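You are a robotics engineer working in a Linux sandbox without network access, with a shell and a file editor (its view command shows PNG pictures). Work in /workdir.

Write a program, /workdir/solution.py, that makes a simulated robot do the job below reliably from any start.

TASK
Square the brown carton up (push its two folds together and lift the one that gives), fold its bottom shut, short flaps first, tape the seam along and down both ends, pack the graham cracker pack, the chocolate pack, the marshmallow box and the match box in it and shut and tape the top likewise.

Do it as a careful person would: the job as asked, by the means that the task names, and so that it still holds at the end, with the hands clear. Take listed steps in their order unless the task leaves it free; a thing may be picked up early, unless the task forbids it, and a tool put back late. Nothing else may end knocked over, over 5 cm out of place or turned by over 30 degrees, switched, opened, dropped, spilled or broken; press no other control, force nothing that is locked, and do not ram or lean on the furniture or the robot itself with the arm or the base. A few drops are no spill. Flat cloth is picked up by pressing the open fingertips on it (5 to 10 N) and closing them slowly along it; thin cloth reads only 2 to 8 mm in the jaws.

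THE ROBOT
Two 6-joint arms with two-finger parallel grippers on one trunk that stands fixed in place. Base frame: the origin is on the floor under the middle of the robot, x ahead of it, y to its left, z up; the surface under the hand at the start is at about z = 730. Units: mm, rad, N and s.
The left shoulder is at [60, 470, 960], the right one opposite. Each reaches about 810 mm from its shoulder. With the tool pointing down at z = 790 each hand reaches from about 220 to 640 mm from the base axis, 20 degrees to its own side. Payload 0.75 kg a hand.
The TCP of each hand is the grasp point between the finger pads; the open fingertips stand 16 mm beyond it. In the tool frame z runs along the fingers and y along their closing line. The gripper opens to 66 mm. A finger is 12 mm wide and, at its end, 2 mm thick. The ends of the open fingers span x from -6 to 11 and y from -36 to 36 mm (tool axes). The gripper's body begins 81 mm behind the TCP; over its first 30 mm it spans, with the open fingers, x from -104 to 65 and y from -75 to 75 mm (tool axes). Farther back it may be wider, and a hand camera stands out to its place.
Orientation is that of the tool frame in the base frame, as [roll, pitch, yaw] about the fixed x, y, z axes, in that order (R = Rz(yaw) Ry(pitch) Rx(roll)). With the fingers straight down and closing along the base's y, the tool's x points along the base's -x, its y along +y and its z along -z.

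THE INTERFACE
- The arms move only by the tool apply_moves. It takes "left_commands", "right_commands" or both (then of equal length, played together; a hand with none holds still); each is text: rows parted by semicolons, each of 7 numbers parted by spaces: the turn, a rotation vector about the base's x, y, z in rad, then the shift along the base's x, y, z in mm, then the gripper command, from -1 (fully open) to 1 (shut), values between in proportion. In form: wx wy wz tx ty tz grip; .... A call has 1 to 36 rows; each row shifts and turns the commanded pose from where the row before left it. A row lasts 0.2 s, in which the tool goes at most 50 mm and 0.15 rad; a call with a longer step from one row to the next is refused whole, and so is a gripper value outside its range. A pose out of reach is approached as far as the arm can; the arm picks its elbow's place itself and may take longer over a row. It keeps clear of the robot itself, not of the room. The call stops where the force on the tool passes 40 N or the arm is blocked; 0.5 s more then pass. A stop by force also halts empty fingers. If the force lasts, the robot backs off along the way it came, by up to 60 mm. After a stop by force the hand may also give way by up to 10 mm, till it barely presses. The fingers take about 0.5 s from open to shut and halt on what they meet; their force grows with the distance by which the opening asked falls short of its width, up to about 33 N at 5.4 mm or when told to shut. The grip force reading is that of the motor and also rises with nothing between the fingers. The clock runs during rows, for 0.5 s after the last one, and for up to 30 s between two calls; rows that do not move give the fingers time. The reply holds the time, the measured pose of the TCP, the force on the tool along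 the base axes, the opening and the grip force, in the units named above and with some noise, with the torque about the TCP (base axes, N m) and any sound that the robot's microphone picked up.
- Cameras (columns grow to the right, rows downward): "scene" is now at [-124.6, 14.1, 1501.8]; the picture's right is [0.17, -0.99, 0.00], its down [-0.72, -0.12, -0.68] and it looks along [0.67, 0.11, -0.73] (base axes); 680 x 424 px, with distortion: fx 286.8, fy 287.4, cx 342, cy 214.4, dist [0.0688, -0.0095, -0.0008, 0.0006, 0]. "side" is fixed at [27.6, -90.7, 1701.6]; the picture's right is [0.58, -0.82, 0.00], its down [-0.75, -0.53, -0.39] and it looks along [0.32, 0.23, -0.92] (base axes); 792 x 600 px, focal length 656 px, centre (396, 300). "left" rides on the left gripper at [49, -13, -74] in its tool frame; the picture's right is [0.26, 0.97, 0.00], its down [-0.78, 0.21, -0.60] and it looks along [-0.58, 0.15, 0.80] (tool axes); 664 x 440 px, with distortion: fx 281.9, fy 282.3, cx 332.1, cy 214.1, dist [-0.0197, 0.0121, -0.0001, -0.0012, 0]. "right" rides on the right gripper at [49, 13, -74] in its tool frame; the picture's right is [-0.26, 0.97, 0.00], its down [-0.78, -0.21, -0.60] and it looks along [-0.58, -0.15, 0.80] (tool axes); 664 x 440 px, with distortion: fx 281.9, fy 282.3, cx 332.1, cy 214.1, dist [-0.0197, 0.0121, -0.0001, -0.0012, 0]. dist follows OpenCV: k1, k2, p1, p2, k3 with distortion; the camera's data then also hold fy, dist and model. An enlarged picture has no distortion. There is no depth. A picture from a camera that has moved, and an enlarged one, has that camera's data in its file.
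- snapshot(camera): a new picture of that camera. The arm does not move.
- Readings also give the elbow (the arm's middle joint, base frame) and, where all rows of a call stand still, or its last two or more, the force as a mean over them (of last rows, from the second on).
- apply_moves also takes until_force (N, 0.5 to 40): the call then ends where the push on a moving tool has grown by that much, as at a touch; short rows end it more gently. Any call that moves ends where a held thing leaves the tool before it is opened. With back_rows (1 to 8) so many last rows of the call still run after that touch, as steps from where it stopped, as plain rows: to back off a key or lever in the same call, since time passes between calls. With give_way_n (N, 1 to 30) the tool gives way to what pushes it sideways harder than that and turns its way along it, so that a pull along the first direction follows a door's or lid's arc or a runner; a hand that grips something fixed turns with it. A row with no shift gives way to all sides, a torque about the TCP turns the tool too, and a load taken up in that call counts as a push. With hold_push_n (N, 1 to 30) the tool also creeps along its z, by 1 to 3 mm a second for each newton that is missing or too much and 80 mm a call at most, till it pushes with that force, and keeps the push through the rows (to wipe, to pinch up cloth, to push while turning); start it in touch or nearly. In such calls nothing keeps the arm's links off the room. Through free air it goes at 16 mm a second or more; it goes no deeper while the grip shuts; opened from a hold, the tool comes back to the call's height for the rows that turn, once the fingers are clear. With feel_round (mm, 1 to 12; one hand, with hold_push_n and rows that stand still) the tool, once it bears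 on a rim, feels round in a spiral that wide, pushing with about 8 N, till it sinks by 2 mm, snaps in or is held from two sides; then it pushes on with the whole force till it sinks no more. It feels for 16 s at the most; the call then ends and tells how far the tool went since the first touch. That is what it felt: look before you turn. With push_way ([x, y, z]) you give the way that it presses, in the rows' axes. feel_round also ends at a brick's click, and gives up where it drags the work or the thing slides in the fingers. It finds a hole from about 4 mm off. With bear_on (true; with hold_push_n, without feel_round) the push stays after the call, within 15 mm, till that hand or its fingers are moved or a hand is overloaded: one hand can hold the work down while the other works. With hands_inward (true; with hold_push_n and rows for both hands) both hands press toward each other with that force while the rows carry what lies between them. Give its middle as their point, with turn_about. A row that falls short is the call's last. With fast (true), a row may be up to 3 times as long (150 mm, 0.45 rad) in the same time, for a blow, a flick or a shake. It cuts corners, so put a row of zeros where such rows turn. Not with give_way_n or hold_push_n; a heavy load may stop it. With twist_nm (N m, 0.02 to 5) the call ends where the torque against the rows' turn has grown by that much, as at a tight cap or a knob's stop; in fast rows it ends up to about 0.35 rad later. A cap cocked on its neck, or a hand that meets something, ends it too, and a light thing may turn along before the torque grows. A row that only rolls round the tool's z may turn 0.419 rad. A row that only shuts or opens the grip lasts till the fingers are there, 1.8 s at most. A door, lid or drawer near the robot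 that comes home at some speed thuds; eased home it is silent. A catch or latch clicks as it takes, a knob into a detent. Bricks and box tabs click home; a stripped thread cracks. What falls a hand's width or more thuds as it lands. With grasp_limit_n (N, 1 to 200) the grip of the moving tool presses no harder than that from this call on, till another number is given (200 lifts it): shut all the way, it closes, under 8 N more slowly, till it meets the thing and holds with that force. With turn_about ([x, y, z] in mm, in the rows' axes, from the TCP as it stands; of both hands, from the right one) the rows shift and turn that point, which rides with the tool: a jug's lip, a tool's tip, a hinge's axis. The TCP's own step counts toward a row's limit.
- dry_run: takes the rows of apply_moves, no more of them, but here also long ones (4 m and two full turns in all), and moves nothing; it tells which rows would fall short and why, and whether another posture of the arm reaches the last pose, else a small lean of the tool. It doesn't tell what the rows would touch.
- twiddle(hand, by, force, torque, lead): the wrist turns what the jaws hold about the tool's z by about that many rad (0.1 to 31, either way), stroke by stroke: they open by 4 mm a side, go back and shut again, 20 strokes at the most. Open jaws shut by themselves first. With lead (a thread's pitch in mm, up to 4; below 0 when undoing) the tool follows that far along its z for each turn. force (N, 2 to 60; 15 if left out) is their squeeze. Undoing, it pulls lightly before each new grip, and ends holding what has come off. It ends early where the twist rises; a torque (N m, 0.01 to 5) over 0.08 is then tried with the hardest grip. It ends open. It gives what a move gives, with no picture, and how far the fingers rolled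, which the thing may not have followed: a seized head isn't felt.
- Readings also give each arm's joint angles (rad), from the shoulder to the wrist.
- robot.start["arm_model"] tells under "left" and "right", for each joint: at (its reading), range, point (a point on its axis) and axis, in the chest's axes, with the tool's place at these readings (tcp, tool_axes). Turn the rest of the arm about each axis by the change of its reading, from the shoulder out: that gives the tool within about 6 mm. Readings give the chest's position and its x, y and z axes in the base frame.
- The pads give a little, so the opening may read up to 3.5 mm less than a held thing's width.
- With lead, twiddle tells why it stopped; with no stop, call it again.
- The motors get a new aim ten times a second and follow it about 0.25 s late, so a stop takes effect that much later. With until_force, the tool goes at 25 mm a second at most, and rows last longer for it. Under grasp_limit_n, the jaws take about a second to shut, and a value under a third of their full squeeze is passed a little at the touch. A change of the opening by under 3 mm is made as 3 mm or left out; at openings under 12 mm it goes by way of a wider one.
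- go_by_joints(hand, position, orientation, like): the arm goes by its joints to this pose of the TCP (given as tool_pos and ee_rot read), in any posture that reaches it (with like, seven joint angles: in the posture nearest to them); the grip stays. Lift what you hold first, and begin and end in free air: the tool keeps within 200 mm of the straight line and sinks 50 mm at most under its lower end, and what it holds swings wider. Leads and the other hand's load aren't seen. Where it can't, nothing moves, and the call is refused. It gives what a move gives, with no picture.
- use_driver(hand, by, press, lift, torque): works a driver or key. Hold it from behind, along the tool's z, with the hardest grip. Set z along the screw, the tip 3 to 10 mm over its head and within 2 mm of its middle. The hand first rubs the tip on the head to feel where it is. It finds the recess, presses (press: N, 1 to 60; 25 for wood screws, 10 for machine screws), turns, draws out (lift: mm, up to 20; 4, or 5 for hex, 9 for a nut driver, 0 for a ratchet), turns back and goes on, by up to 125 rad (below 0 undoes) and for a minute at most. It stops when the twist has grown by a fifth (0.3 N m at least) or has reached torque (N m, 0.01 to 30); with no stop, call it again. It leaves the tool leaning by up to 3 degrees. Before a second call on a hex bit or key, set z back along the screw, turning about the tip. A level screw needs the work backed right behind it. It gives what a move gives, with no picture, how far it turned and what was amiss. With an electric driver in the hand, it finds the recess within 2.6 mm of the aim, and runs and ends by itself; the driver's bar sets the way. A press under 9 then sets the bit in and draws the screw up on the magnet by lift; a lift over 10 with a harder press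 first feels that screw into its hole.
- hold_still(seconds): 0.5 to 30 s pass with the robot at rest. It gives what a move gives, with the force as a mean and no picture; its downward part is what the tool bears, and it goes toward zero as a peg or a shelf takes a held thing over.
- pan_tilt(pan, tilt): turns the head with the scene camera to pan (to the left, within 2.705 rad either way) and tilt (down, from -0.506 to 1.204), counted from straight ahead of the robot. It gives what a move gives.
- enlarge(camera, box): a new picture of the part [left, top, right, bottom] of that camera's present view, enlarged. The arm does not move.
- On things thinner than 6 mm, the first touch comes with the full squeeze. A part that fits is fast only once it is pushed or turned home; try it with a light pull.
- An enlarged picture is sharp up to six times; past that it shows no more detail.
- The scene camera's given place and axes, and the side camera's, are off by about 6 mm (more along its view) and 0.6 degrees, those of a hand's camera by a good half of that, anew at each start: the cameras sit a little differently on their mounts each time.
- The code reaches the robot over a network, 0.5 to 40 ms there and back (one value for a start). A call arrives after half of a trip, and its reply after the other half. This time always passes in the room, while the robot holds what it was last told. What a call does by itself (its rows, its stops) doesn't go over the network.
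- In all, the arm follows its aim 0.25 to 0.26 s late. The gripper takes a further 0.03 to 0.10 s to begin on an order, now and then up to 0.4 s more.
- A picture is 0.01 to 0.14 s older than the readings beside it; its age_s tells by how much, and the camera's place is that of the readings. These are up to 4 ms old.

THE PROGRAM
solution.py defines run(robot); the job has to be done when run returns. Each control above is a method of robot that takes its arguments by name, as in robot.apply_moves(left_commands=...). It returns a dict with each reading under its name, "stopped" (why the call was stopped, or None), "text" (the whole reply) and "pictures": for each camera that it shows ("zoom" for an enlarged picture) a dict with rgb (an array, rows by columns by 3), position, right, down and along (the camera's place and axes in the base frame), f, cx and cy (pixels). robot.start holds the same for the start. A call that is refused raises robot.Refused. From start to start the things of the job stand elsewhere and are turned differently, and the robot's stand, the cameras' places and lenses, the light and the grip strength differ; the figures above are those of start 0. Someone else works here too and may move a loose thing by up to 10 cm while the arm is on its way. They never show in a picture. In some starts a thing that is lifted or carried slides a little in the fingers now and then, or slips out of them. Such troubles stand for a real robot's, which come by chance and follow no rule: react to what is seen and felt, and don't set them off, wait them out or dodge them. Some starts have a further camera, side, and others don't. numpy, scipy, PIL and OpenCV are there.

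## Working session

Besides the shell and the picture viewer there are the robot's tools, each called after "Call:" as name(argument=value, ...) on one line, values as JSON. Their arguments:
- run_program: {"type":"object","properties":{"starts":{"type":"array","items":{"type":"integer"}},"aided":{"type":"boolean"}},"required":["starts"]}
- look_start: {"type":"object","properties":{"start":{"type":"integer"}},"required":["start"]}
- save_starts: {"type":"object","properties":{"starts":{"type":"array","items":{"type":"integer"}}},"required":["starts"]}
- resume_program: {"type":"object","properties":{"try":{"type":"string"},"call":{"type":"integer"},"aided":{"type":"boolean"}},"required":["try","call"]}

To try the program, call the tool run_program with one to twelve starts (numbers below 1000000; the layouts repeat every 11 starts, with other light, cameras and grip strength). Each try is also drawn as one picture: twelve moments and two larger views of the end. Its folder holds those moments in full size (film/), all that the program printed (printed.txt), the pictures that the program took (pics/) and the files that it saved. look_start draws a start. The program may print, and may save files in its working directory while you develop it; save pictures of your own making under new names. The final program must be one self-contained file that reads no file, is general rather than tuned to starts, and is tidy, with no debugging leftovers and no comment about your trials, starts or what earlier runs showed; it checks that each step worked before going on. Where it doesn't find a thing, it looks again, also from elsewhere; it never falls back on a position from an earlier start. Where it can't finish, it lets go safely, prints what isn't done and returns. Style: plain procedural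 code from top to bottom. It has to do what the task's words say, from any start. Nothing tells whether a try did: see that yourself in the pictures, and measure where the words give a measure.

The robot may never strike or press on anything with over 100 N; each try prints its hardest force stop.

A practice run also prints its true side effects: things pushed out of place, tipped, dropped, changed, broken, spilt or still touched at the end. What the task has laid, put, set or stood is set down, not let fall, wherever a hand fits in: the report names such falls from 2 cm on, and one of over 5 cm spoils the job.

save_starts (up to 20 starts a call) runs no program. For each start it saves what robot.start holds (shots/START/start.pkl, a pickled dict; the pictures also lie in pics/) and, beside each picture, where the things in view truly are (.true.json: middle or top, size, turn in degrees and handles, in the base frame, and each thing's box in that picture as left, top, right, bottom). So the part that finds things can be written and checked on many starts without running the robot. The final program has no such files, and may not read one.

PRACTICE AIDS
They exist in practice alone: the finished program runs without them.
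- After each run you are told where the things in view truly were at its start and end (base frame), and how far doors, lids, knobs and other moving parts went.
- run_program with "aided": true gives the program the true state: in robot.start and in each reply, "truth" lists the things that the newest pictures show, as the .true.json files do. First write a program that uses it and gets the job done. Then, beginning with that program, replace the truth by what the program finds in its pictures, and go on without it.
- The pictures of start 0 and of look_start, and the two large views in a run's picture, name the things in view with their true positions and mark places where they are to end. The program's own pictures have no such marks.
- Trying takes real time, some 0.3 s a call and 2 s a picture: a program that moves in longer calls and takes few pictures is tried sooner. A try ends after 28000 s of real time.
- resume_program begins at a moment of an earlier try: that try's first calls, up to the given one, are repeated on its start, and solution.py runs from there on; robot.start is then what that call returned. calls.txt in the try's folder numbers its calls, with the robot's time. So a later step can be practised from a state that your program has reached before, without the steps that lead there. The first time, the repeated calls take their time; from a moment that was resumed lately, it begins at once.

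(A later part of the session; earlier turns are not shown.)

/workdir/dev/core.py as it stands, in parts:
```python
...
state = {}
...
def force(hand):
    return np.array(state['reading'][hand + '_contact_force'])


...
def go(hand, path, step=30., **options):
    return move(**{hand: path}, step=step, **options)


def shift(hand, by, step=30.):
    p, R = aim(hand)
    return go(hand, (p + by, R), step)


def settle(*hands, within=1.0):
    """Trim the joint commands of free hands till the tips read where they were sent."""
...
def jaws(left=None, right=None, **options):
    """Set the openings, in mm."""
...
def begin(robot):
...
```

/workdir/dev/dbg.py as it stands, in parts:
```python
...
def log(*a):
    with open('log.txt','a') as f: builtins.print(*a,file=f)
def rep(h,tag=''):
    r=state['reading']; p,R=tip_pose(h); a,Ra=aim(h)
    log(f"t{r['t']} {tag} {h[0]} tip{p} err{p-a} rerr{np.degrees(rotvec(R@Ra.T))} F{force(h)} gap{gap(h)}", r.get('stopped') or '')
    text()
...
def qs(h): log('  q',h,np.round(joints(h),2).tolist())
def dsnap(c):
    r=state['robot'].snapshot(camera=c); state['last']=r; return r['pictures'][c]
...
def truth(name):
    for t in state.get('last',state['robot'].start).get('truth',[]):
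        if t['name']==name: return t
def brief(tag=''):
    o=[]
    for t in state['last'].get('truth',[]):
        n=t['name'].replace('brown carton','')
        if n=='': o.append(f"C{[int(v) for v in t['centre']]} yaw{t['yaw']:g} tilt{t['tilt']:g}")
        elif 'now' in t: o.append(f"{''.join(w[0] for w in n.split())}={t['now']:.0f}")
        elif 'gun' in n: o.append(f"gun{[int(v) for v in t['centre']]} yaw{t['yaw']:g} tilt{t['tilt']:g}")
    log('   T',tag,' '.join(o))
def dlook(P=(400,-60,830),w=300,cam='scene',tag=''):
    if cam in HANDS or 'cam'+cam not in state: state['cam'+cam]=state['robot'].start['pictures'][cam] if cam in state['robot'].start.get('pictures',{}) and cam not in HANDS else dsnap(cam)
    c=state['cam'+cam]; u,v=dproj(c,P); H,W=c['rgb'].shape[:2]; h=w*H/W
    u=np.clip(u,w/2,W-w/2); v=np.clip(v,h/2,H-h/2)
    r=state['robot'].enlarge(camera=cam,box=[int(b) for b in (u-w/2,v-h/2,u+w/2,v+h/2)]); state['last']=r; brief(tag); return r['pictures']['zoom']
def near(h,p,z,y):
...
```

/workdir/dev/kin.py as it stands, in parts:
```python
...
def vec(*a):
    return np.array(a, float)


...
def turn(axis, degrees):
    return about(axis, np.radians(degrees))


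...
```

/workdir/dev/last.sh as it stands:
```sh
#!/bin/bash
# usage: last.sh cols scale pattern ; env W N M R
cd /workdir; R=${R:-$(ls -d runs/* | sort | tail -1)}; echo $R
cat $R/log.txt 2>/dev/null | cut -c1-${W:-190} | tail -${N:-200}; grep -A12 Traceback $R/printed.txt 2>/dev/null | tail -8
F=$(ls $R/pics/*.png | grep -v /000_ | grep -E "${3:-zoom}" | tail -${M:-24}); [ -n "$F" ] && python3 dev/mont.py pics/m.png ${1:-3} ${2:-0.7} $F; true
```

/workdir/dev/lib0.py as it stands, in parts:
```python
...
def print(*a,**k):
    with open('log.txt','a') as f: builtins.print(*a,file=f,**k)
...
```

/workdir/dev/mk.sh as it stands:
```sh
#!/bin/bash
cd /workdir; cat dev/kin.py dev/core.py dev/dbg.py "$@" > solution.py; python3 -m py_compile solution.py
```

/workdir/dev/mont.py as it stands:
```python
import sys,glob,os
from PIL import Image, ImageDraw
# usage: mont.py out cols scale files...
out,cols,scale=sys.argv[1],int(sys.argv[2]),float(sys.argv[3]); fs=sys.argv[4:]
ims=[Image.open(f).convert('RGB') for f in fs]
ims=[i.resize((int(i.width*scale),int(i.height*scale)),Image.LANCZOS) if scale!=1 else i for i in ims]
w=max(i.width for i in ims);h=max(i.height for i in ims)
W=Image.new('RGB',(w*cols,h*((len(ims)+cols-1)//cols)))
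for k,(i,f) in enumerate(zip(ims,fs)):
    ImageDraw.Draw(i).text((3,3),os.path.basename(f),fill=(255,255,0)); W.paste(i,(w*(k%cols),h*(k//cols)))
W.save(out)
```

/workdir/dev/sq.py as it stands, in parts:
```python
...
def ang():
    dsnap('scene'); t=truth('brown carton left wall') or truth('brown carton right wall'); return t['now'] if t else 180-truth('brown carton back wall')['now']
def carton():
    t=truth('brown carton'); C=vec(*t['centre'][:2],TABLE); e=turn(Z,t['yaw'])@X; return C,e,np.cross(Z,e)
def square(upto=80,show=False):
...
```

Call:
run_program(starts=[10], aided=true)

```text
start 10: the program ran to its end; ended at 68 s after 66 calls; force stops 0; side effects: none; picture: runs/020_start10/film.png
truly, at the start (base frame, mm): brown carton middle [460.0, 10.0, 732.0], turned -90.0 degrees; graham cracker pack middle [320.0, 268.0, 750.0], turned 77.0 degrees; brown carton inside top [415.0, 10.0, 813.0], turned -90.0 degrees; chocolate pack middle [426.0, 298.0, 743.0], turned 97.0 degrees; marshmallow box middle [516.0, 245.0, 751.0], turned -89.0 degrees; match box middle [670.0, 260.0, 743.0], turned 36.0 degrees; brown carton front bottom flap middle [369.0, 10.0, 732.0], turned to 0.0 degrees (shut 90.0, open 0.0); brown carton left bottom flap middle [373.0, 45.0, 738.0], turned to 0.0 degrees (shut 90.0, open 0.0); brown carton back bottom flap middle [369.0, -150.0, 741.0], turned to 0.0 degrees (shut 90.0, open 0.0); brown carton left wall middle [460.0, 45.0, 738.0], turned to 2.0 degrees (shut 90.0, open 0.0); brown carton back wall middle [460.0, -150.0, 741.0], turned to 178.0 degrees (shut 90.0, open 0.0); brown carton right bottom flap middle [373.0, -185.0, 735.0], turned to -0.0 degrees (shut 90.0, open 0.0);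 brown carton left top flap middle [547.0, 45.0, 738.0], turned to 0.0 degrees (shut 90.0, open 0.0); brown carton front top flap middle [551.0, 10.0, 732.0], turned to 0.0 degrees (shut 90.0, open 0.0); brown carton back top flap middle [551.0, -150.0, 741.0], turned to 0.0 degrees (shut 90.0, open 0.0)
truly, at the end (base frame, mm): brown carton middle [460.0, 12.0, 732.0], turned -87.0 degrees; graham cracker pack middle [320.0, 268.0, 750.0], turned 77.0 degrees; brown carton inside top [415.0, 10.0, 813.0], turned -87.0 degrees; chocolate pack middle [426.0, 298.0, 743.0], turned 97.0 degrees; marshmallow box middle [516.0, 245.0, 751.0], turned -89.0 degrees; match box middle [670.0, 260.0, 743.0], turned 36.0 degrees; brown carton right wall middle [468.0, -156.0, 793.0], turned to 49.3 degrees (shut 90.0, open 0.0); brown carton back wall middle [465.0, -92.0, 857.0], turned to 130.7 degrees (shut 90.0, open 0.0); brown carton right bottom flap middle [380.0, -160.0, 793.0], turned to -0.0 degrees (shut 90.0, open 0.0); brown carton right top flap middle [555.0, -152.0, 793.0], turned to -0.0 degrees (shut 90.0, open 0.0); brown carton back bottom flap middle [373.0, -96.0, 857.0], turned to 0.0 degrees (shut 90.0, open 0.0); brown carton back top flap middle [556.0, -88.0, 857.0], turned to 0.0 degrees (shut 90.0, open 0.0); red tape gun middle [474.0, -416.0, 759.0], turned 10.0 degrees; brown carton front bottom flap middle [368.0, 8.0, 732.0], turned to 0.1 degrees (shut 90.0, open 0.0); brown carton front top flap middle [551.0, 16.0, 732.0], turned to 0.1 degrees (shut 90.0, open 0.0); brown carton left wall middle [457.0, 76.0, 796.0], turned to 49.3 degrees (shut 90.0, open 0.0)
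truly, parts that move: brown carton front bottom flap turns from 90 (shut) to 0 (open) degrees: 0 at the start, 0 to 0.1 on the way, 0.1 at the end; brown carton left bottom flap turns from 90 (shut) to 0 (open) degrees: 0 at the start, 0 to 0 on the way, 0 at the end; brown carton back bottom flap turns from 90 (shut) to 0 (open) degrees: 0 at the start, 0 to 0 on the way, 0 at the end; brown carton left wall turns from 90 (shut) to 0 (open) degrees: 2 at the start, 2 to 127.7 on the way, 49.3 at the end; brown carton back wall turns from 90 (shut) to 0 (open) degrees: 178 at the start, 52.3 to 178 on the way, 130.7 at the end; brown carton right bottom flap turns from 90 (shut) to 0 (open) degrees: -0 at the start, -0 to -0 on the way, -0 at the end; brown carton left top flap turns from 90 (shut) to 0 (open) degrees: 0 at the start, 0 to 0 on the way, 0 at the end; brown carton front top flap turns from 90 (shut) to 0 (open) degrees: 0 at the start, 0 to 0.1 on the way, 0.1 at the end
```

```bash
cd /workdir && W=110 dev/last.sh 4 0.5
```

```text
runs/020_start10
contact [ 461.4 -263.5  740.8] 732.6887974851165
t33.3  r tip[ 467.6 -232.   762.1] err[  6.2 -21.7  -6.2] rerr[-1.4  0.3 -0.8] F[ -1.9 -15.   -2.9] gap66.2 
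t33.3  l tip[471.2 136.5 735.9] err[11.2 14.5  4.4] rerr[ 0.9 -0.8  0.5] F[-4.9 18.  10. ] gap0.0 
4.6
t35.9  r tip[ 466.4 -223.5  799.7] err[  5.  -16.3  -3.4] rerr[-1.   0.  -0.5] F[ -1.1 -12.5  -0.9] gap65.9 
t35.9  l tip[470.9 138.  736.6] err[10.9 12.   5.1] rerr[ 0.4 -1.   0.5] F[7.5 6.5 2.2] gap0.0 
18.4
t37.8  l tip[472.  142.1 738.6] err[12.  10.1  5.1] rerr[ 0.3 -1.3  0.9] F[ 6.5  6.  -0.3] gap0.0 
91.8
93.1
   T left away C[461, 13, 732] yaw-86 tilt0 bw=86 rw=94 bbf=0 btf=0 rbf=-0 rtf=-0 fbf=0 ftf=0 lw=94 lbf=0
t54.4  r tip[458.2  21.1 877.8] err[-3.2  2.9  7.6] rerr[ 0.4 -0.2  0.4] F[-6.6 -4.9  3.6] gap65.3 
   T over C[461, 13, 732] yaw-86 tilt0 bw=52 rw=128 bbf=0 btf=0 rbf=-0 rtf=-0 fbf=0 ftf=0 lw=128 lbf=0
   back 113 114.6 [6.3 6.7 0.1]
   back 101 101.7 [ 8.1  6.5 -0.5]
   back 89 89.4 [7.  4.9 0.9]
   back 77 77.5 [ 6.5  3.8 -0.4]
   back 65 65.6 [6.6 4.1 0.3]
   back 53 53.3 [7.4 2.8 0.5]
   back 41 49.3 [1.7 0.6 1.2]
   T free C[460, 12, 732] yaw-87 tilt0 bw=131 rbf=-0 bbf=0 btf=0 gun[474, -416, 759] yaw10 tilt0 fbf=0 ftf=0 l
too flat
```

View /workdir/pics/m.png

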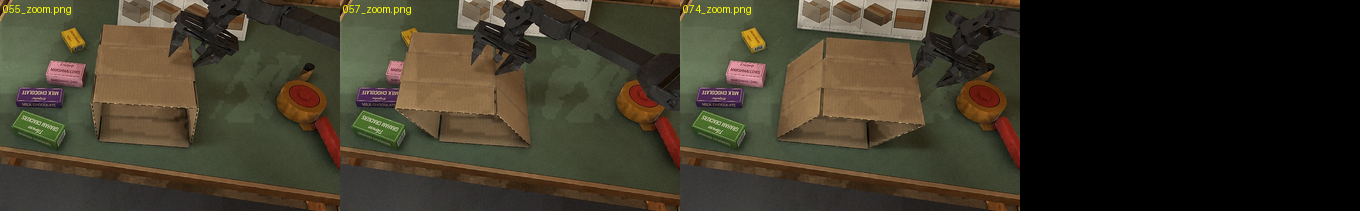

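```bash
cd /workdir && cat > dev/e5.py <<'E'
def run(robot):
    begin(robot)
    H,oR,RR,arc,e,n=square(); th0=94
    for top,wait in ((150,0),(150,30),(150,0),(163,0)):
        go('right',[(arc(th,0)-6*Z,RR) for th in list(range(th0+5,top,8))+[top]],step=8); rep('right'); dlook(tag='over')
        if wait: robot.hold_still(seconds=wait); robot.hold_still(seconds=wait)
        go('right',[(arc(th,0),RR) for th in range(top-5,50,-8)],step=6)
        go('right',(arc(50,-30),RR),step=6); a=ang(); dlook(tag='free')
        if a<55: log('too flat'); break
        C=carton()[0]; H+=e*((C+115*e+oR-H)@e+1)
        th0=int(a); go('right',[(arc(a-4,-10),RR),(arc(a-2,0)-4*Z,RR)],step=6)
    go('right',(arc(50,-30),RR),step=6); robot.hold_still(seconds=30); log(ang())
E
dev/mk.sh dev/sq.py dev/e5.py
```

```text
(no output)
```

Call:
run_program(starts=[10], aided=true)

```text
start 10: the program crashed; ended at 75 s after 56 calls; force stops 0; side effects: campfire box right is still touched; picture: runs/021_start10/film.png
truly, at the start (base frame, mm): brown carton middle [460.0, 10.0, 732.0], turned -90.0 degrees; graham cracker pack middle [320.0, 268.0, 750.0], turned 77.0 degrees; brown carton inside top [415.0, 10.0, 813.0], turned -90.0 degrees; chocolate pack middle [426.0, 298.0, 743.0], turned 97.0 degrees; marshmallow box middle [516.0, 245.0, 751.0], turned -89.0 degrees; match box middle [670.0, 260.0, 743.0], turned 36.0 degrees; brown carton front bottom flap middle [369.0, 10.0, 732.0], turned to 0.0 degrees (shut 90.0, open 0.0); brown carton left bottom flap middle [373.0, 45.0, 738.0], turned to 0.0 degrees (shut 90.0, open 0.0); brown carton back bottom flap middle [369.0, -150.0, 741.0], turned to 0.0 degrees (shut 90.0, open 0.0); brown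 carton left wall middle [460.0, 45.0, 738.0], turned to 2.0 degrees (shut 90.0, open 0.0); brown carton back wall middle [460.0, -150.0, 741.0], turned to 178.0 degrees (shut 90.0, open 0.0); brown carton right bottom flap middle [373.0, -185.0, 735.0], turned to -0.0 degrees (shut 90.0, open 0.0); brown carton left top flap middle [547.0, 45.0, 738.0], turned to 0.0 degrees (shut 90.0, open 0.0); brown carton front top flap middle [551.0, 10.0, 732.0], turned to 0.0 degrees (shut 90.0, open 0.0); brown carton back top flap middle [551.0, -150.0, 741.0], turned to 0.0 degrees (shut 90.0, open 0.0)
truly, at the end (base frame, mm): brown carton middle [462.0, 19.0, 732.0], turned -87.0 degrees; graham cracker pack middle [320.0, 268.0, 750.0], turned 77.0 degrees; brown carton inside top [417.0, 16.0, 813.0], turned -87.0 degrees; chocolate pack middle [426.0, 298.0, 743.0], turned 97.0 degrees; marshmallow box middle [519.0, 258.0, 751.0], turned -88.0 degrees; match box middle [670.0, 260.0, 743.0], turned 36.0 degrees; brown carton back wall middle [462.0, 8.0, 895.0], turned to 93.9 degrees (shut 90.0, open 0.0); brown carton right wall middle [469.0, -103.0, 813.0], turned to 86.1 degrees (shut 90.0, open 0.0); brown carton back bottom flap middle [371.0, 3.0, 895.0], turned to 0.0 degrees (shut 90.0, open 0.0); brown carton right bottom flap middle [382.0, -109.0, 813.0], turned to -0.0 degrees (shut 90.0, open 0.0); brown carton back top flap middle [554.0, 14.0, 895.0], turned to 0.0 degrees (shut 90.0, open 0.0); brown carton right top flap middle [556.0, -98.0, 813.0], turned to -0.0 degrees (shut 90.0, open 0.0); brown carton front bottom flap middle [371.0, 13.0, 732.0], turned to 0.2 degrees (shut 90.0, open 0.0); brown carton front top flap middle [553.0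, 24.0, 732.0], turned to 0.0 degrees (shut 90.0, open 0.0); brown carton left wall middle [455.0, 130.0, 814.0], turned to 86.1 degrees (shut 90.0, open 0.0); brown carton left bottom flap middle [368.0, 125.0, 814.0], turned to 0.0 degrees (shut 90.0, open 0.0)
truly, parts that move: brown carton front bottom flap turns from 90 (shut) to 0 (open) degrees: 0 at the start, 0 to 0.2 on the way, 0.2 at the end; brown carton left bottom flap turns from 90 (shut) to 0 (open) degrees: 0 at the start, 0 to 0 on the way, 0 at the end; brown carton back bottom flap turns from 90 (shut) to 0 (open) degrees: 0 at the start, 0 to 0 on the way, 0 at the end; brown carton left wall turns from 90 (shut) to 0 (open) degrees: 2 at the start, 2 to 135 on the way, 86.1 at the end; brown carton back wall turns from 90 (shut) to 0 (open) degrees: 178 at the start, 45 to 178 on the way, 93.9 at the end; brown carton right bottom flap turns from 90 (shut) to 0 (open) degrees: -0 at the start, -0 to -0 on the way, -0 at the end; brown carton left top flap turns from 90 (shut) to 0 (open) degrees: 0 at the start, 0 to 0 on the way, 0 at the end; brown carton front top flap turns from 90 (shut) to 0 (open) degrees: 0 at the start, 0 to 0 on the way, 0 at the end
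Traceback (most recent call last):
  File "solution.py", line 352, in run
    go('right',[(arc(th,0)-6*Z,RR) for th in list(range(th0+5,top,8))+[top]],step=8); rep('right'); dlook(tag='over')
    ~~^^^^^^^^^^^^^^^^^^^^^^^^^^^^^^^^^^^^^^^^^^^^^^^^^^^^^^^^^^^^^^^^^^^^^^^^^^^^^^
  File "solution.py", line 212, in go
    return move(**{hand: path}, step=step, **options)
  File "solution.py", line 207, in move
    raise Trouble('a pose is out of reach')
<run_path>.Trouble: a pose is out of reach
```

```bash
cd /workdir && W=110 N=16 dev/last.sh 4 0.5
```

```text
runs/021_start10
contact [ 461.7 -263.8  739.1] 732.542353547481
t34.1  r tip[ 467.4 -231.8  759. ] err[  5.7 -21.2  -7.6] rerr[-1.4  0.4 -0.8] F[ -0.7 -16.1  -2.5] gap66.2 
t34.1  l tip[471.7 136.5 736.1] err[11.7 14.5  4.6] rerr[ 0.8 -0.5  0.5] F[-5.1 17.7  8.9] gap0.0 
3.9
t36.6  r tip[ 467.1 -223.9  797.2] err[  5.3 -16.5  -4.2] rerr[-1.1  0.1 -0.6] F[ -1.5 -12.2  -0.7] gap65.9 
t36.6  l tip[471.8 137.9 736.3] err[11.8 11.9  4.8] rerr[ 0.5 -0.8  0.5] F[ 3.7  7.6 -1.2] gap0.0 
17.8
t38.6  l tip[472.  141.7 738.7] err[12.   9.7  5.2] rerr[ 0.3 -1.3  0.6] F[7.5 5.5 2.5] gap0.0 
92.2
94.1
   T left away C[462, 11, 732] yaw-85 tilt0 bw=86 rw=94 bbf=0 btf=0 rbf=-0 rtf=-0 fbf=0 ftf=0 lw=94 lbf=0
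t57.2  r tip[471.5  65.8 865.9] err[ 9.8  1.2 44.5] rerr[ 2.6 -2.2 -0.4] F[ -9.  -14.3  21.9] gap65.6 
   T over C[473, 44, 732] yaw-86 tilt0 bw=45 rw=135 bbf=0 btf=0 rbf=-0 rtf=-0 fbf=0 ftf=0 lw=135 lbf=0
   T free C[462, 19, 732] yaw-87 tilt0 rw=86 rbf=-0 rtf=-0 bw=94 bbf=0 btf=0 gun[474, -416, 759] yaw10 tilt0 f
  File "solution.py", line 352, in run
    go('right',[(arc(th,0)-6*Z,RR) for th in list(range(th0+5,top,8))+[top]],step=8); rep('right'); dlook(tag='over')
    ~~^^^^^^^^^^^^^^^^^^^^^^^^^^^^^^^^^^^^^^^^^^^^^^^^^^^^^^^^^^^^^^^^^^^^^^^^^^^^^^
  File "solution.py", line 212, in go
    return move(**{hand: path}, step=step, **options)
  File "solution.py", line 207, in move
    raise Trouble('a pose is out of reach')
<run_path>.Trouble: a pose is out of reach
```

View /workdir/pics/m.png

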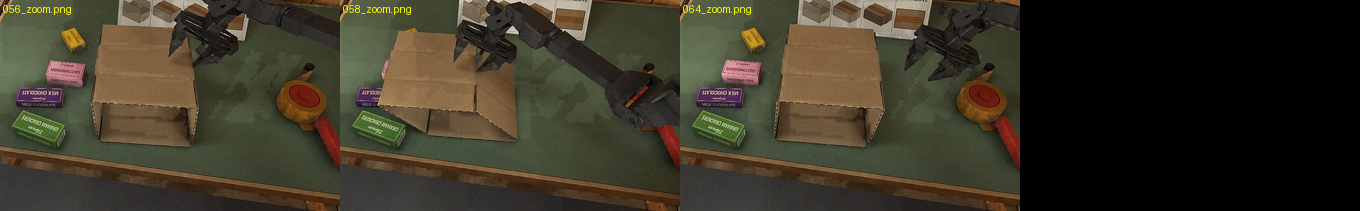

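```bash
cd /workdir
cat > dev/e6.py <<'E'
def gun():
    t=truth('red tape gun'); return vec(*t['centre']),turn(Z,t['yaw'])
def run(robot):
    begin(robot); dsnap('scene'); dsnap('right'); 
    if truth('red tape gun') is None: state['last']=robot.start
    c,Rg=gun(); P=c+Rg@vec(-60,-18,0)
    R=near('right',P,-Z,Rg[:,1]); log(R)
    go('right',[(P+100*Z,R),(P+45*Z,R)]); settle('right'); dlook(c,120); dsnap('right'); brief()
    go('right',(P-18*Z,R),step=10); settle('right'); rep('right')
    robot.hold_still(seconds=1); f0=force('right')
    jaws(right=0); rep('right'); dlook(c,120)
    for dz in (10,20,60):
        shift('right',dz*Z,step=5); state['reading']=robot.hold_still(seconds=1); rep('right'); log(state['reading']['right_ft_torque']); dlook(c,140)
    # upright: gun x down, gun z toward the robot
    Rt=Rg.T@R
    G=np.column_stack([-Z,-Y,-X]); log(np.linalg.det(G))
    go('right',[(vec(420,-250,950),R),(vec(480,-100,1100),G@Rt)],step=20); rep('right'); qs('right'); dlook(vec(480,-100,980),180)
    G2=turn(Z,70)@G; go('right',(vec(430,-100,1100),G2@Rt),step=20); dlook(vec(430,-100,950),160);dlook(vec(430,-100,910),70)
    G2=turn(Y,-80)@turn(Z,90)@G; go('right',(vec(300,-100,1050),G2@Rt),step=20); qs('right'); dlook(vec(480,-100,1020),110)
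    G2=turn(Y,-140)@turn(Z,90)@G; go('right',(vec(300,-100,1050),G2@Rt),step=20); qs('right'); dlook(vec(430,-100,1200),110)
E
dev/mk.sh dev/e6.py
```

```text
(no output)
```

Call:
run_program(starts=[10], aided=true)

```text
start 10: the program crashed; ended at 2 s after 4 calls; force stops 0; side effects: none; picture: runs/022_start10/film.png
truly, at the start (base frame, mm): brown carton middle [460.0, 10.0, 732.0], turned -90.0 degrees; graham cracker pack middle [320.0, 268.0, 750.0], turned 77.0 degrees; brown carton inside top [415.0, 10.0, 813.0], turned -90.0 degrees; chocolate pack middle [426.0, 298.0, 743.0], turned 97.0 degrees; marshmallow box middle [516.0, 245.0, 751.0], turned -89.0 degrees; match box middle [670.0, 260.0, 743.0], turned 36.0 degrees; brown carton front bottom flap middle [369.0, 10.0, 732.0], turned to 0.0 degrees (shut 90.0, open 0.0); brown carton left bottom flap middle [373.0, 45.0, 738.0], turned to 0.0 degrees (shut 90.0, open 0.0); brown carton back bottom flap middle [369.0, -150.0, 741.0], turned to 0.0 degrees (shut 90.0, open 0.0); brown carton left wall middle [460.0, 45.0, 738.0], turned to 2.0 degrees (shut 90.0, open 0.0); brown carton back wall middle [460.0, -150.0, 741.0], turned to 178.0 degrees (shut 90.0, open 0.0); brown carton right bottom flap middle [373.0, -185.0, 735.0], turned to -0.0 degrees (shut 90.0, open 0.0); brown carton left top flap middle [547.0, 45.0, 738.0], turned to 0.0 degrees (shut 90.0, open 0.0); brown carton front top flap middle [551.0, 10.0, 732.0], turned to 0.0 degrees (shut 90.0, open 0.0); brown carton back top flap middle [551.0, -150.0, 741.0], turned to 0.0 degrees (shut 90.0, open 0.0)
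truly, at the end (base frame, mm): brown carton middle [460.0, 10.0, 732.0], turned -90.0 degrees; graham cracker pack middle [320.0, 268.0, 750.0], turned 77.0 degrees; brown carton inside top [415.0, 10.0, 813.0], turned -90.0 degrees; chocolate pack middle [426.0, 298.0, 743.0], turned 97.0 degrees; marshmallow box middle [516.0, 245.0, 751.0], turned -89.0 degrees; match box middle [670.0, 260.0, 743.0], turned 36.0 degrees; brown carton front bottom flap middle [369.0, 10.0, 732.0], turned to 0.0 degrees (shut 90.0, open 0.0); brown carton left bottom flap middle [373.0, 45.0, 738.0], turned to 0.0 degrees (shut 90.0, open 0.0); brown carton back bottom flap middle [369.0, -150.0, 741.0], turned to 0.0 degrees (shut 90.0, open 0.0); brown carton left wall middle [460.0, 45.0, 738.0], turned to 2.0 degrees (shut 90.0, open 0.0); brown carton back wall middle [460.0, -150.0, 741.0], turned to 178.0 degrees (shut 90.0, open 0.0); brown carton right bottom flap middle [373.0, -185.0, 735.0], turned to -0.0 degrees (shut 90.0, open 0.0); brown carton front top flap middle [551.0, 10.0, 732.0], turned to 0.0 degrees (shut 90.0, open 0.0); brown carton left top flap middle [547.0, 45.0, 738.0], turned to 0.0 degrees (shut 90.0, open 0.0); brown carton back top flap middle [551.0, -150.0, 741.0], turned to 0.0 degrees (shut 90.0, open 0.0)
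truly, parts that move: brown carton front bottom flap turns from 90 (shut) to 0 (open) degrees: 0 at the start, 0 to 0 on the way, 0 at the end; brown carton left bottom flap turns from 90 (shut) to 0 (open) degrees: 0 at the start, 0 to 0 on the way, 0 at the end; brown carton back bottom flap turns from 90 (shut) to 0 (open) degrees: 0 at the start, 0 to 0 on the way, 0 at the end; brown carton left wall turns from 90 (shut) to 0 (open) degrees: 2 at the start, 2 to 2 on the way, 2 at the end; brown carton back wall turns from 90 (shut) to 0 (open) degrees: 178 at the start, 178 to 178 on the way, 178 at the end; brown carton right bottom flap turns from 90 (shut) to 0 (open) degrees: -0 at the start, -0 to -0 on the way, -0 at the end; brown carton left top flap turns from 90 (shut) to 0 (open) degrees: 0 at the start, 0 to 0 on the way, 0 at the end; brown carton front top flap turns from 90 (shut) to 0 (open) degrees: 0 at the start, 0 to 0 on the way, 0 at the end
Traceback (most recent call last):
  File "solution.py", line 320, in run
    c,Rg=gun(); P=c+Rg@vec(-60,-18,0)
         ~~~^^
  File "solution.py", line 316, in gun
    t=truth('red tape gun'); return vec(*t['centre']),turn(Z,t['yaw'])
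                                         ~^^^^^^^^^^
TypeError: 'NoneType' object is not subscriptable
```

```bash
cd /workdir && W=150 dev/last.sh 3 0.7 'zoom|right'
```

```text
runs/022_start10
  File "solution.py", line 320, in run
    c,Rg=gun(); P=c+Rg@vec(-60,-18,0)
         ~~~^^
  File "solution.py", line 316, in gun
    t=truth('red tape gun'); return vec(*t['centre']),turn(Z,t['yaw'])
                                         ~^^^^^^^^^^
TypeError: 'NoneType' object is not subscriptable
```

View /workdir/pics/m.png

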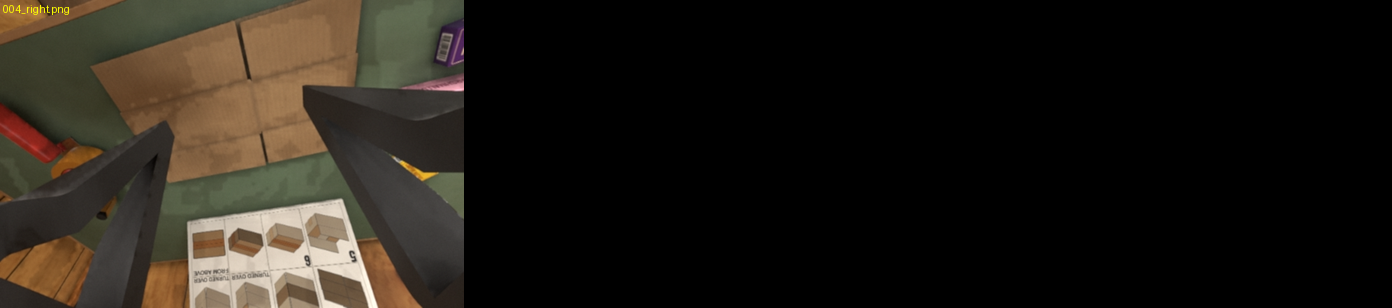

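```bash
cd /workdir && cat > dev/mock.py <<'E'
import sys,pickle,json,glob,os,numpy as np,traceback
st=int(sys.argv[1]) if len(sys.argv)>1 else 10
os.makedirs('/tmp/mock',exist_ok=True); os.chdir('/tmp/mock')
if os.path.exists('log.txt'): os.remove('log.txt')
G={}; exec(compile(open('/workdir/solution.py').read(),'solution.py','exec'),G)
start=pickle.load(open(f'/workdir/shots/{st}/start.pkl','rb'))
T={}
for f in glob.glob(f'/workdir/shots/{st}/pics/*.true.json'):
    for t in json.load(open(f)): T[t['name']]=t
if 'red tape gun' not in T: T['red tape gun']=dict(name='red tape gun',centre=[474,-416,759],yaw=10,tilt=0)
start['truth']=list(T.values())
class Rb:
    class Refused(Exception): pass
    def __init__(s): s.start=start; s.r=dict(start); s.r['stopped']=None; s.r['text']=''; s.n=0
    def apply_moves(s,**k):
        s.n+=1
        for h in('left','right'):
            if h+'_commands' in k:
                A=np.array([[float(x) for x in r.split()] for r in k[h+'_commands'].split(';')])
                if np.linalg.norm(A[:,3:6],axis=1).max()>50 or np.linalg.norm(A[:,:3],axis=1).max()>.15: print('ROW TOO LONG',np.linalg.norm(A[:,3:6],axis=1).max(),np.linalg.norm(A[:,:3],axis=1).max(),traceback.extract_stack()[2:5])
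                q=G['state'][h]['q']; p,R=G['forward'](h,q); p=p.copy(); p[2]=max(p[2],731-16*R[2,2])
                s.r[h+'_tool_pos']=list(p); s.r[h+'_ee_rot']=list(G['Rotation'].from_matrix(R).as_euler('xyz'))
                s.r[h+'_joint angles']=list(np.insert(q*G['JOINT_SIGN'][h],2,0)); s.r[h+'_finger_gap']=G['state'][h]['gap']
        s.r['t']=round(s.r['t']+.5+.2*len(A),1); return dict(s.r)
    def enlarge(s,camera,box): r=dict(s.r); r['pictures']={'zoom':start['pictures'][camera]}; return r
    def __getattr__(s,n): return lambda **k: dict(s.r)
rb=Rb(); G['run'](rb); print('mock ok',rb.n,'calls',rb.r['t'],'s')
if len(sys.argv)>2: print(open('log.txt').read())
E
sed -i "s/begin(robot); dsnap('scene'); dsnap('right'); /begin(robot); go('right',(vec(300,-300,1050),DOWN)); dsnap('scene');dsnap('right')/" dev/e6.py; dev/mk.sh dev/e6.py; python3 dev/mock.py 10 2>&1 | tail -8
```

```text
Traceback (most recent call last):
  File "/workdir/dev/mock.py", line 9, in <module>
    for t in json.load(open(f)): T[t['name']]=t
                                   ~^^^^^^^^
TypeError: string indices must be integers, not 'str'
```

```bash
cd /workdir && sed -i "s/for t in json.load(open(f)): /for t in json.load(open(f))['things']: /" dev/mock.py; python3 dev/mock.py 10 v 2>&1 | tail -22 | cut -c1-150
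```

```text
solution.py:198: UserWarning: Gimbal lock detected. Setting third angle to zero since it is not possible to uniquely determine all angles.
  return send(rows, **options)
Traceback (most recent call last):
  File "/workdir/dev/mock.py", line 27, in <module>
    rb=Rb(); G['run'](rb); print('mock ok',rb.n,'calls',rb.r['t'],'s')
             ~~~~~~~~^^^^
  File "solution.py", line 332, in run
    G2=turn(Z,70)@G; go('right',(vec(430,-100,1100),G2@Rt),step=20); dlook(vec(430,-100,950),160);dlook(vec(430,-100,910),70)
                     ~~^^^^^^^^^^^^^^^^^^^^^^^^^^^^^^^^^^^^^^^^^^^^
  File "solution.py", line 212, in go
    return move(**{hand: path}, step=step, **options)
  File "solution.py", line 207, in move
    raise Trouble('a pose is out of reach')
Trouble: a pose is out of reach
```

```bash
cd /workdir && python3 - <<'E'
s=open('dev/e6.py').read()
a=s.index("    G2=turn(Z,70)")
s=s[:a]+'''    G2=turn(X,70)@G; go('right',(vec(450,-150,1100),G2@Rt),step=20); qs('right'); dlook(vec(450,30,1040),110)
    G2=turn(Z,60)@turn(X,70)@G; go('right',(vec(450,-100,1100),G2@Rt),step=20); qs('right'); dlook(vec(450,-100,1100)+G2@vec(170,-20,0),110)
    G2=turn(Z,60)@turn(X,120)@G; go('right',(vec(450,-100,1100),G2@Rt),step=20); qs('right'); dlook(vec(450,-100,1100)+G2@vec(170,-20,0),110)
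'''
open('dev/e6.py','w').write(s)
E
dev/mk.sh dev/e6.py; python3 -W ignore dev/mock.py 10 v 2>&1 | tail -9 | cut -c1-150
```

```text
             ~~~~~~~~^^^^
  File "solution.py", line 333, in run
    G2=turn(Z,60)@turn(X,70)@G; go('right',(vec(450,-100,1100),G2@Rt),step=20); qs('right'); dlook(vec(450,-100,1100)+G2@vec(170,-20,0),110)
                                ~~^^^^^^^^^^^^^^^^^^^^^^^^^^^^^^^^^^^^^^^^^^^^
  File "solution.py", line 212, in go
    return move(**{hand: path}, step=step, **options)
  File "solution.py", line 207, in move
    raise Trouble('a pose is out of reach')
Trouble: a pose is out of reach
```

```bash
cd /workdir && python3 - <<'E'
s=open('dev/e6.py').read()
a=s.index("    G=np.column_stack")
s=s[:a]+'''    G=turn(X,90)
    go('right',[(vec(400,-300,950),R),(vec(350,-100,1050),G@Rt)],step=20); rep('right'); qs('right'); dlook(vec(480,-100,1030),110); dsnap('right')
    G2=turn(Y,-50)@G; go('right',(vec(330,-100,1050),G2@Rt),step=20); qs('right'); dlook(vec(330,-100,1050)+G2@vec(160,-20,0),90)
    G2=turn(Y,90)@G; go('right',[(vec(350,-100,1050),G@Rt),(vec(400,-100,1100),G2@Rt)],step=20); qs('right'); dlook(vec(400,-100,1100)+G2@vec(130,-20,0),130); dsnap('right')
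    G2=turn(Z,-80)@turn(Y,90)@G; go('right',(vec(480,-100,1100),G2@Rt),step=20); qs('right'); dlook(vec(480,-100,1100)+G2@vec(130,-20,0),130); dlook(vec(480,-100,1100)+G2@vec(190,-30,0),60)
'''
open('dev/e6.py','w').write(s)
E
dev/mk.sh dev/e6.py; python3 -W ignore dev/mock.py 10 v 2>&1 | grep -E ' q |Trou|line|ok|ROW' | cut -c1-150
```

```text
  File "/workdir/dev/mock.py", line 27, in <module>
    rb=Rb(); G['run'](rb); print('mock ok',rb.n,'calls',rb.r['t'],'s')
  File "solution.py", line 334, in run
    G2=turn(Z,-80)@turn(Y,90)@G; go('right',(vec(480,-100,1100),G2@Rt),step=20); qs('right'); dlook(vec(480,-100,1100)+G2@vec(130,-20,0),130); dlook(v
  File "solution.py", line 212, in go
  File "solution.py", line 207, in move
    raise Trouble('a pose is out of reach')
Trouble: a pose is out of reach
```

```bash
cd /workdir && sed -i 's/G2=turn(Z,-80)@turn(Y,90)@G; go(.right.,(vec(480,-100,1100)/G2=turn(Z,-60)@turn(Y,80)@G; go("right",(vec(480,-100,1100)/' dev/e6.py; dev/mk.sh dev/e6.py; python3 -W ignore dev/mock.py 10 v 2>&1 | grep -E ' q |Trou|line|ok|ROW' | cut -c1-150; grep ' q ' /tmp/mock/log.txt
```

```text
  File "/workdir/dev/mock.py", line 27, in <module>
    rb=Rb(); G['run'](rb); print('mock ok',rb.n,'calls',rb.r['t'],'s')
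  File "solution.py", line 334, in run
    G2=turn(Z,-60)@turn(Y,80)@G; go("right",(vec(480,-100,1100),G2@Rt),step=20); qs('right'); dlook(vec(480,-100,1100)+G2@vec(130,-20,0),130); dlook(v
  File "solution.py", line 212, in go
  File "solution.py", line 207, in move
    raise Trouble('a pose is out of reach')
Trouble: a pose is out of reach
  q right [0.49, 0.15, 2.14, 1.91, 1.21, -0.78]
  q right [0.52, 0.1, 2.21, 1.94, 1.2, -1.68]
  q right [0.43, 0.17, 1.9, 1.79, 1.2, 1.03]
```

```bash
cd /workdir && sed -i 's/G2=turn(Z,-60)@turn(Y,80)@G/G2=turn(Z,-45)@turn(X,-15)@turn(Y,80)@G/' dev/e6.py; dev/mk.sh dev/e6.py; python3 -W ignore dev/mock.py 10 v 2>&1 | grep -E ' q |Trou|line|ok|ROW' | cut -c1-150
```

```text
mock ok 13 calls 37.3 s
  q right [0.49, 0.15, 2.14, 1.91, 1.21, -0.78]
  q right [0.52, 0.1, 2.21, 1.94, 1.2, -1.68]
  q right [0.43, 0.17, 1.9, 1.79, 1.2, 1.03]
  q right [0.68, 0.03, 1.88, 2.28, 0.13, 0.66]
```

Call:
run_program(starts=[10], aided=true)

```text
start 10: the program ran to its end; ended at 49 s after 38 calls; force stops 0; side effects: campfire gun is still touched; picture: runs/023_start10/film.png
truly, at the start (base frame, mm): brown carton middle [460.0, 10.0, 732.0], turned -90.0 degrees; graham cracker pack middle [320.0, 268.0, 750.0], turned 77.0 degrees; brown carton inside top [415.0, 10.0, 813.0], turned -90.0 degrees; chocolate pack middle [426.0, 298.0, 743.0], turned 97.0 degrees; marshmallow box middle [516.0, 245.0, 751.0], turned -89.0 degrees; match box middle [670.0, 260.0, 743.0], turned 36.0 degrees; brown carton front bottom flap middle [369.0, 10.0, 732.0], turned to 0.0 degrees (shut 90.0, open 0.0); brown carton left bottom flap middle [373.0, 45.0, 738.0], turned to 0.0 degrees (shut 90.0, open 0.0); brown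 carton back bottom flap middle [369.0, -150.0, 741.0], turned to 0.0 degrees (shut 90.0, open 0.0); brown carton left wall middle [460.0, 45.0, 738.0], turned to 2.0 degrees (shut 90.0, open 0.0); brown carton back wall middle [460.0, -150.0, 741.0], turned to 178.0 degrees (shut 90.0, open 0.0); brown carton right bottom flap middle [373.0, -185.0, 735.0], turned to -0.0 degrees (shut 90.0, open 0.0); brown carton left top flap middle [547.0, 45.0, 738.0], turned to 0.0 degrees (shut 90.0, open 0.0); brown carton front top flap middle [551.0, 10.0, 732.0], turned to 0.0 degrees (shut 90.0, open 0.0); brown carton back top flap middle [551.0, -150.0, 741.0], turned to 0.0 degrees (shut 90.0, open 0.0)
truly, at the end (base frame, mm): brown carton middle [460.0, 10.0, 732.0], turned -90.0 degrees; graham cracker pack middle [320.0, 268.0, 750.0], turned 77.0 degrees; brown carton inside top [415.0, 10.0, 813.0], turned -90.0 degrees; chocolate pack middle [426.0, 298.0, 743.0], turned 97.0 degrees; marshmallow box middle [516.0, 245.0, 751.0], turned -89.0 degrees; match box middle [670.0, 260.0, 743.0], turned 36.0 degrees; red tape gun middle [506.0, -101.0, 1028.0], turned 30.0 degrees; brown carton back wall middle [460.0, -150.0, 741.0], turned to 178.0 degrees (shut 90.0, open 0.0); brown carton back top flap middle [551.0, -150.0, 741.0], turned to 0.0 degrees (shut 90.0, open 0.0); brown carton back bottom flap middle [369.0, -150.0, 741.0], turned to 0.0 degrees (shut 90.0, open 0.0); brown carton right bottom flap middle [373.0, -185.0, 735.0], turned to -0.0 degrees (shut 90.0, open 0.0); brown carton left wall middle [460.0, 45.0, 738.0], turned to 2.0 degrees (shut 90.0, open 0.0); brown carton front top flap middle [551.0, 10.0, 732.0], turned to 0.0 degrees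 (shut 90.0, open 0.0); brown carton front bottom flap middle [369.0, 10.0, 732.0], turned to 0.0 degrees (shut 90.0, open 0.0); brown carton left bottom flap middle [373.0, 45.0, 738.0], turned to 0.0 degrees (shut 90.0, open 0.0); brown carton left top flap middle [547.0, 45.0, 738.0], turned to 0.0 degrees (shut 90.0, open 0.0)
truly, parts that move: brown carton front bottom flap turns from 90 (shut) to 0 (open) degrees: 0 at the start, 0 to 0 on the way, 0 at the end; brown carton left bottom flap turns from 90 (shut) to 0 (open) degrees: 0 at the start, 0 to 0 on the way, 0 at the end; brown carton back bottom flap turns from 90 (shut) to 0 (open) degrees: 0 at the start, 0 to 0 on the way, 0 at the end; brown carton left wall turns from 90 (shut) to 0 (open) degrees: 2 at the start, 2 to 2 on the way, 2 at the end; brown carton back wall turns from 90 (shut) to 0 (open) degrees: 178 at the start, 178 to 178 on the way, 178 at the end; brown carton right bottom flap turns from 90 (shut) to 0 (open) degrees: -0 at the start, -0 to -0 on the way, -0 at the end; brown carton left top flap turns from 90 (shut) to 0 (open) degrees: 0 at the start, 0 to 0 on the way, 0 at the end; brown carton front top flap turns from 90 (shut) to 0 (open) degrees: 0 at the start, 0 to 0 on the way, 0 at the end
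```

```bash
cd /workdir && W=150 dev/last.sh 4 0.6 'zoom|right'
```

```text
runs/023_start10
[[-1.  -0.2 -0. ]
 [-0.2  1.  -0. ]
 [ 0.   0.  -1. ]]
   T  C[460, 10, 732] yaw-90 tilt0 gun[474, -416, 759] yaw10 tilt0 rbf=-0 bw=178 bbf=0 btf=0 lbf=0 lw=2 fbf=0 ltf=0
   T  C[460, 10, 732] yaw-90 tilt0 gun[474, -416, 759] yaw10 tilt0 rw=2 rbf=-0 rtf=-0 bw=178 bbf=0 btf=0 lbf=0 lw=2 fbf=0
t11.7  r tip[ 418.6 -444.3  741.7] err[ 0.5 -0.1  0.7] rerr[ 0.1  0.1 -0.5] F[ 3.8  0.  -4. ] gap65.9 
t14.5  r tip[ 417.4 -443.7  741.6] err[-0.6  0.4  0.6] rerr[-0.1  0.2 -0.6] F[ 4.1  0.  -0.3] gap21.9 
   T  C[460, 10, 732] yaw-90 tilt0 gun[474, -415, 759] yaw10 tilt0 rw=2 rbf=-0 rtf=-0 bw=178 bbf=0 btf=0 lbf=0 lw=2 fbf=0
t17.0  r tip[ 415.5 -443.3  748.6] err[-2.6  0.9 -2.4] rerr[-0.2  0.5 -0.6] F[ 4.3 -0.4 -6.8] gap21.9 
[-0.12, 0.01, -0.07]
   T  C[460, 10, 732] yaw-90 tilt0 gun[472, -415, 763] yaw10 tilt3 rbf=-0 rw=2 rtf=-0 bw=178 bbf=0 btf=0 lbf=0 lw=2 fbf=0
t19.9  r tip[ 415.7 -442.8  768.6] err[-2.4  1.3 -2.4] rerr[-0.   0.8 -0.1] F[-1.3  0.2 -6.1] gap21.9 
[-0.14, 0.03, 0.01]
   T  C[460, 10, 732] yaw-90 tilt0 gun[473, -413, 777] yaw11 tilt8 rw=2 rbf=-0 rtf=-0 bw=178 bbf=0 btf=0 lbf=0 lw=2 fbf=0
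t24.4  r tip[ 415.7 -443.1  828.3] err[-2.4  1.  -2.7] rerr[-0.1  0.9  0. ] F[-0.9  0.4 -6.6] gap21.9 
[-0.12, 0.07, 0.02]
   T  C[460, 10, 732] yaw-90 tilt0 gun[471, -415, 817] yaw10 tilt25 rw=2 rbf=-0 rtf=-0 bw=178 bbf=0 btf=0 lbf=0 lw=2 fbf=0
t32.9  r tip[ 349.6  -99.5 1041.3] err[-0.4  0.5 -8.7] rerr[-1.2  1.5  0.7] F[ 0.1  0.7 -2.6] gap21.6 
  q right [0.49, 0.16, 2.14, 1.88, 1.21, -0.76]
   T  C[460, 10, 732] yaw-90 tilt0 gun[378, -47, 1046] yaw64 tilt90 bbf=0 rbf=-0 bw=178 fbf=0 rw=2 lbf=0 lw=2 btf=0 rtf=-0
  q right [0.52, 0.12, 2.21, 1.93, 1.19, -1.67]
   T  C[460, 10, 732] yaw-90 tilt0 gun[334, -46, 1068] yaw72 tilt47 bbf=0 rbf=-0 bw=178 fbf=0 lbf=0 lw=2 btf=0 ftf=0 ltf=0
  q right [0.43, 0.19, 1.9, 1.77, 1.19, 1.03]
   T  C[460, 10, 732] yaw-90 tilt0 gun[410, -64, 1028] yaw92 tilt132 bbf=0 bw=178 rbf=-0 fbf=0 btf=0 lbf=0 lw=2 ftf=0 ltf=0
  q right [0.69, 0.05, 1.88, 2.31, 0.12, 0.64]
   T  C[460, 10, 732] yaw-90 tilt0 gun[506, -101, 1028] yaw30 tilt117 bw=178 btf=0 bbf=0 rbf=-0 lw=2 ftf=0 fbf=0 lbf=0 ltf=0
   T  C[460, 10, 732] yaw-90 tilt0 gun[506, -101, 1028] yaw30 tilt117 bw=178 btf=0 bbf=0 rbf=-0 lw=2 ftf=0 fbf=0 lbf=0 ltf=0
```

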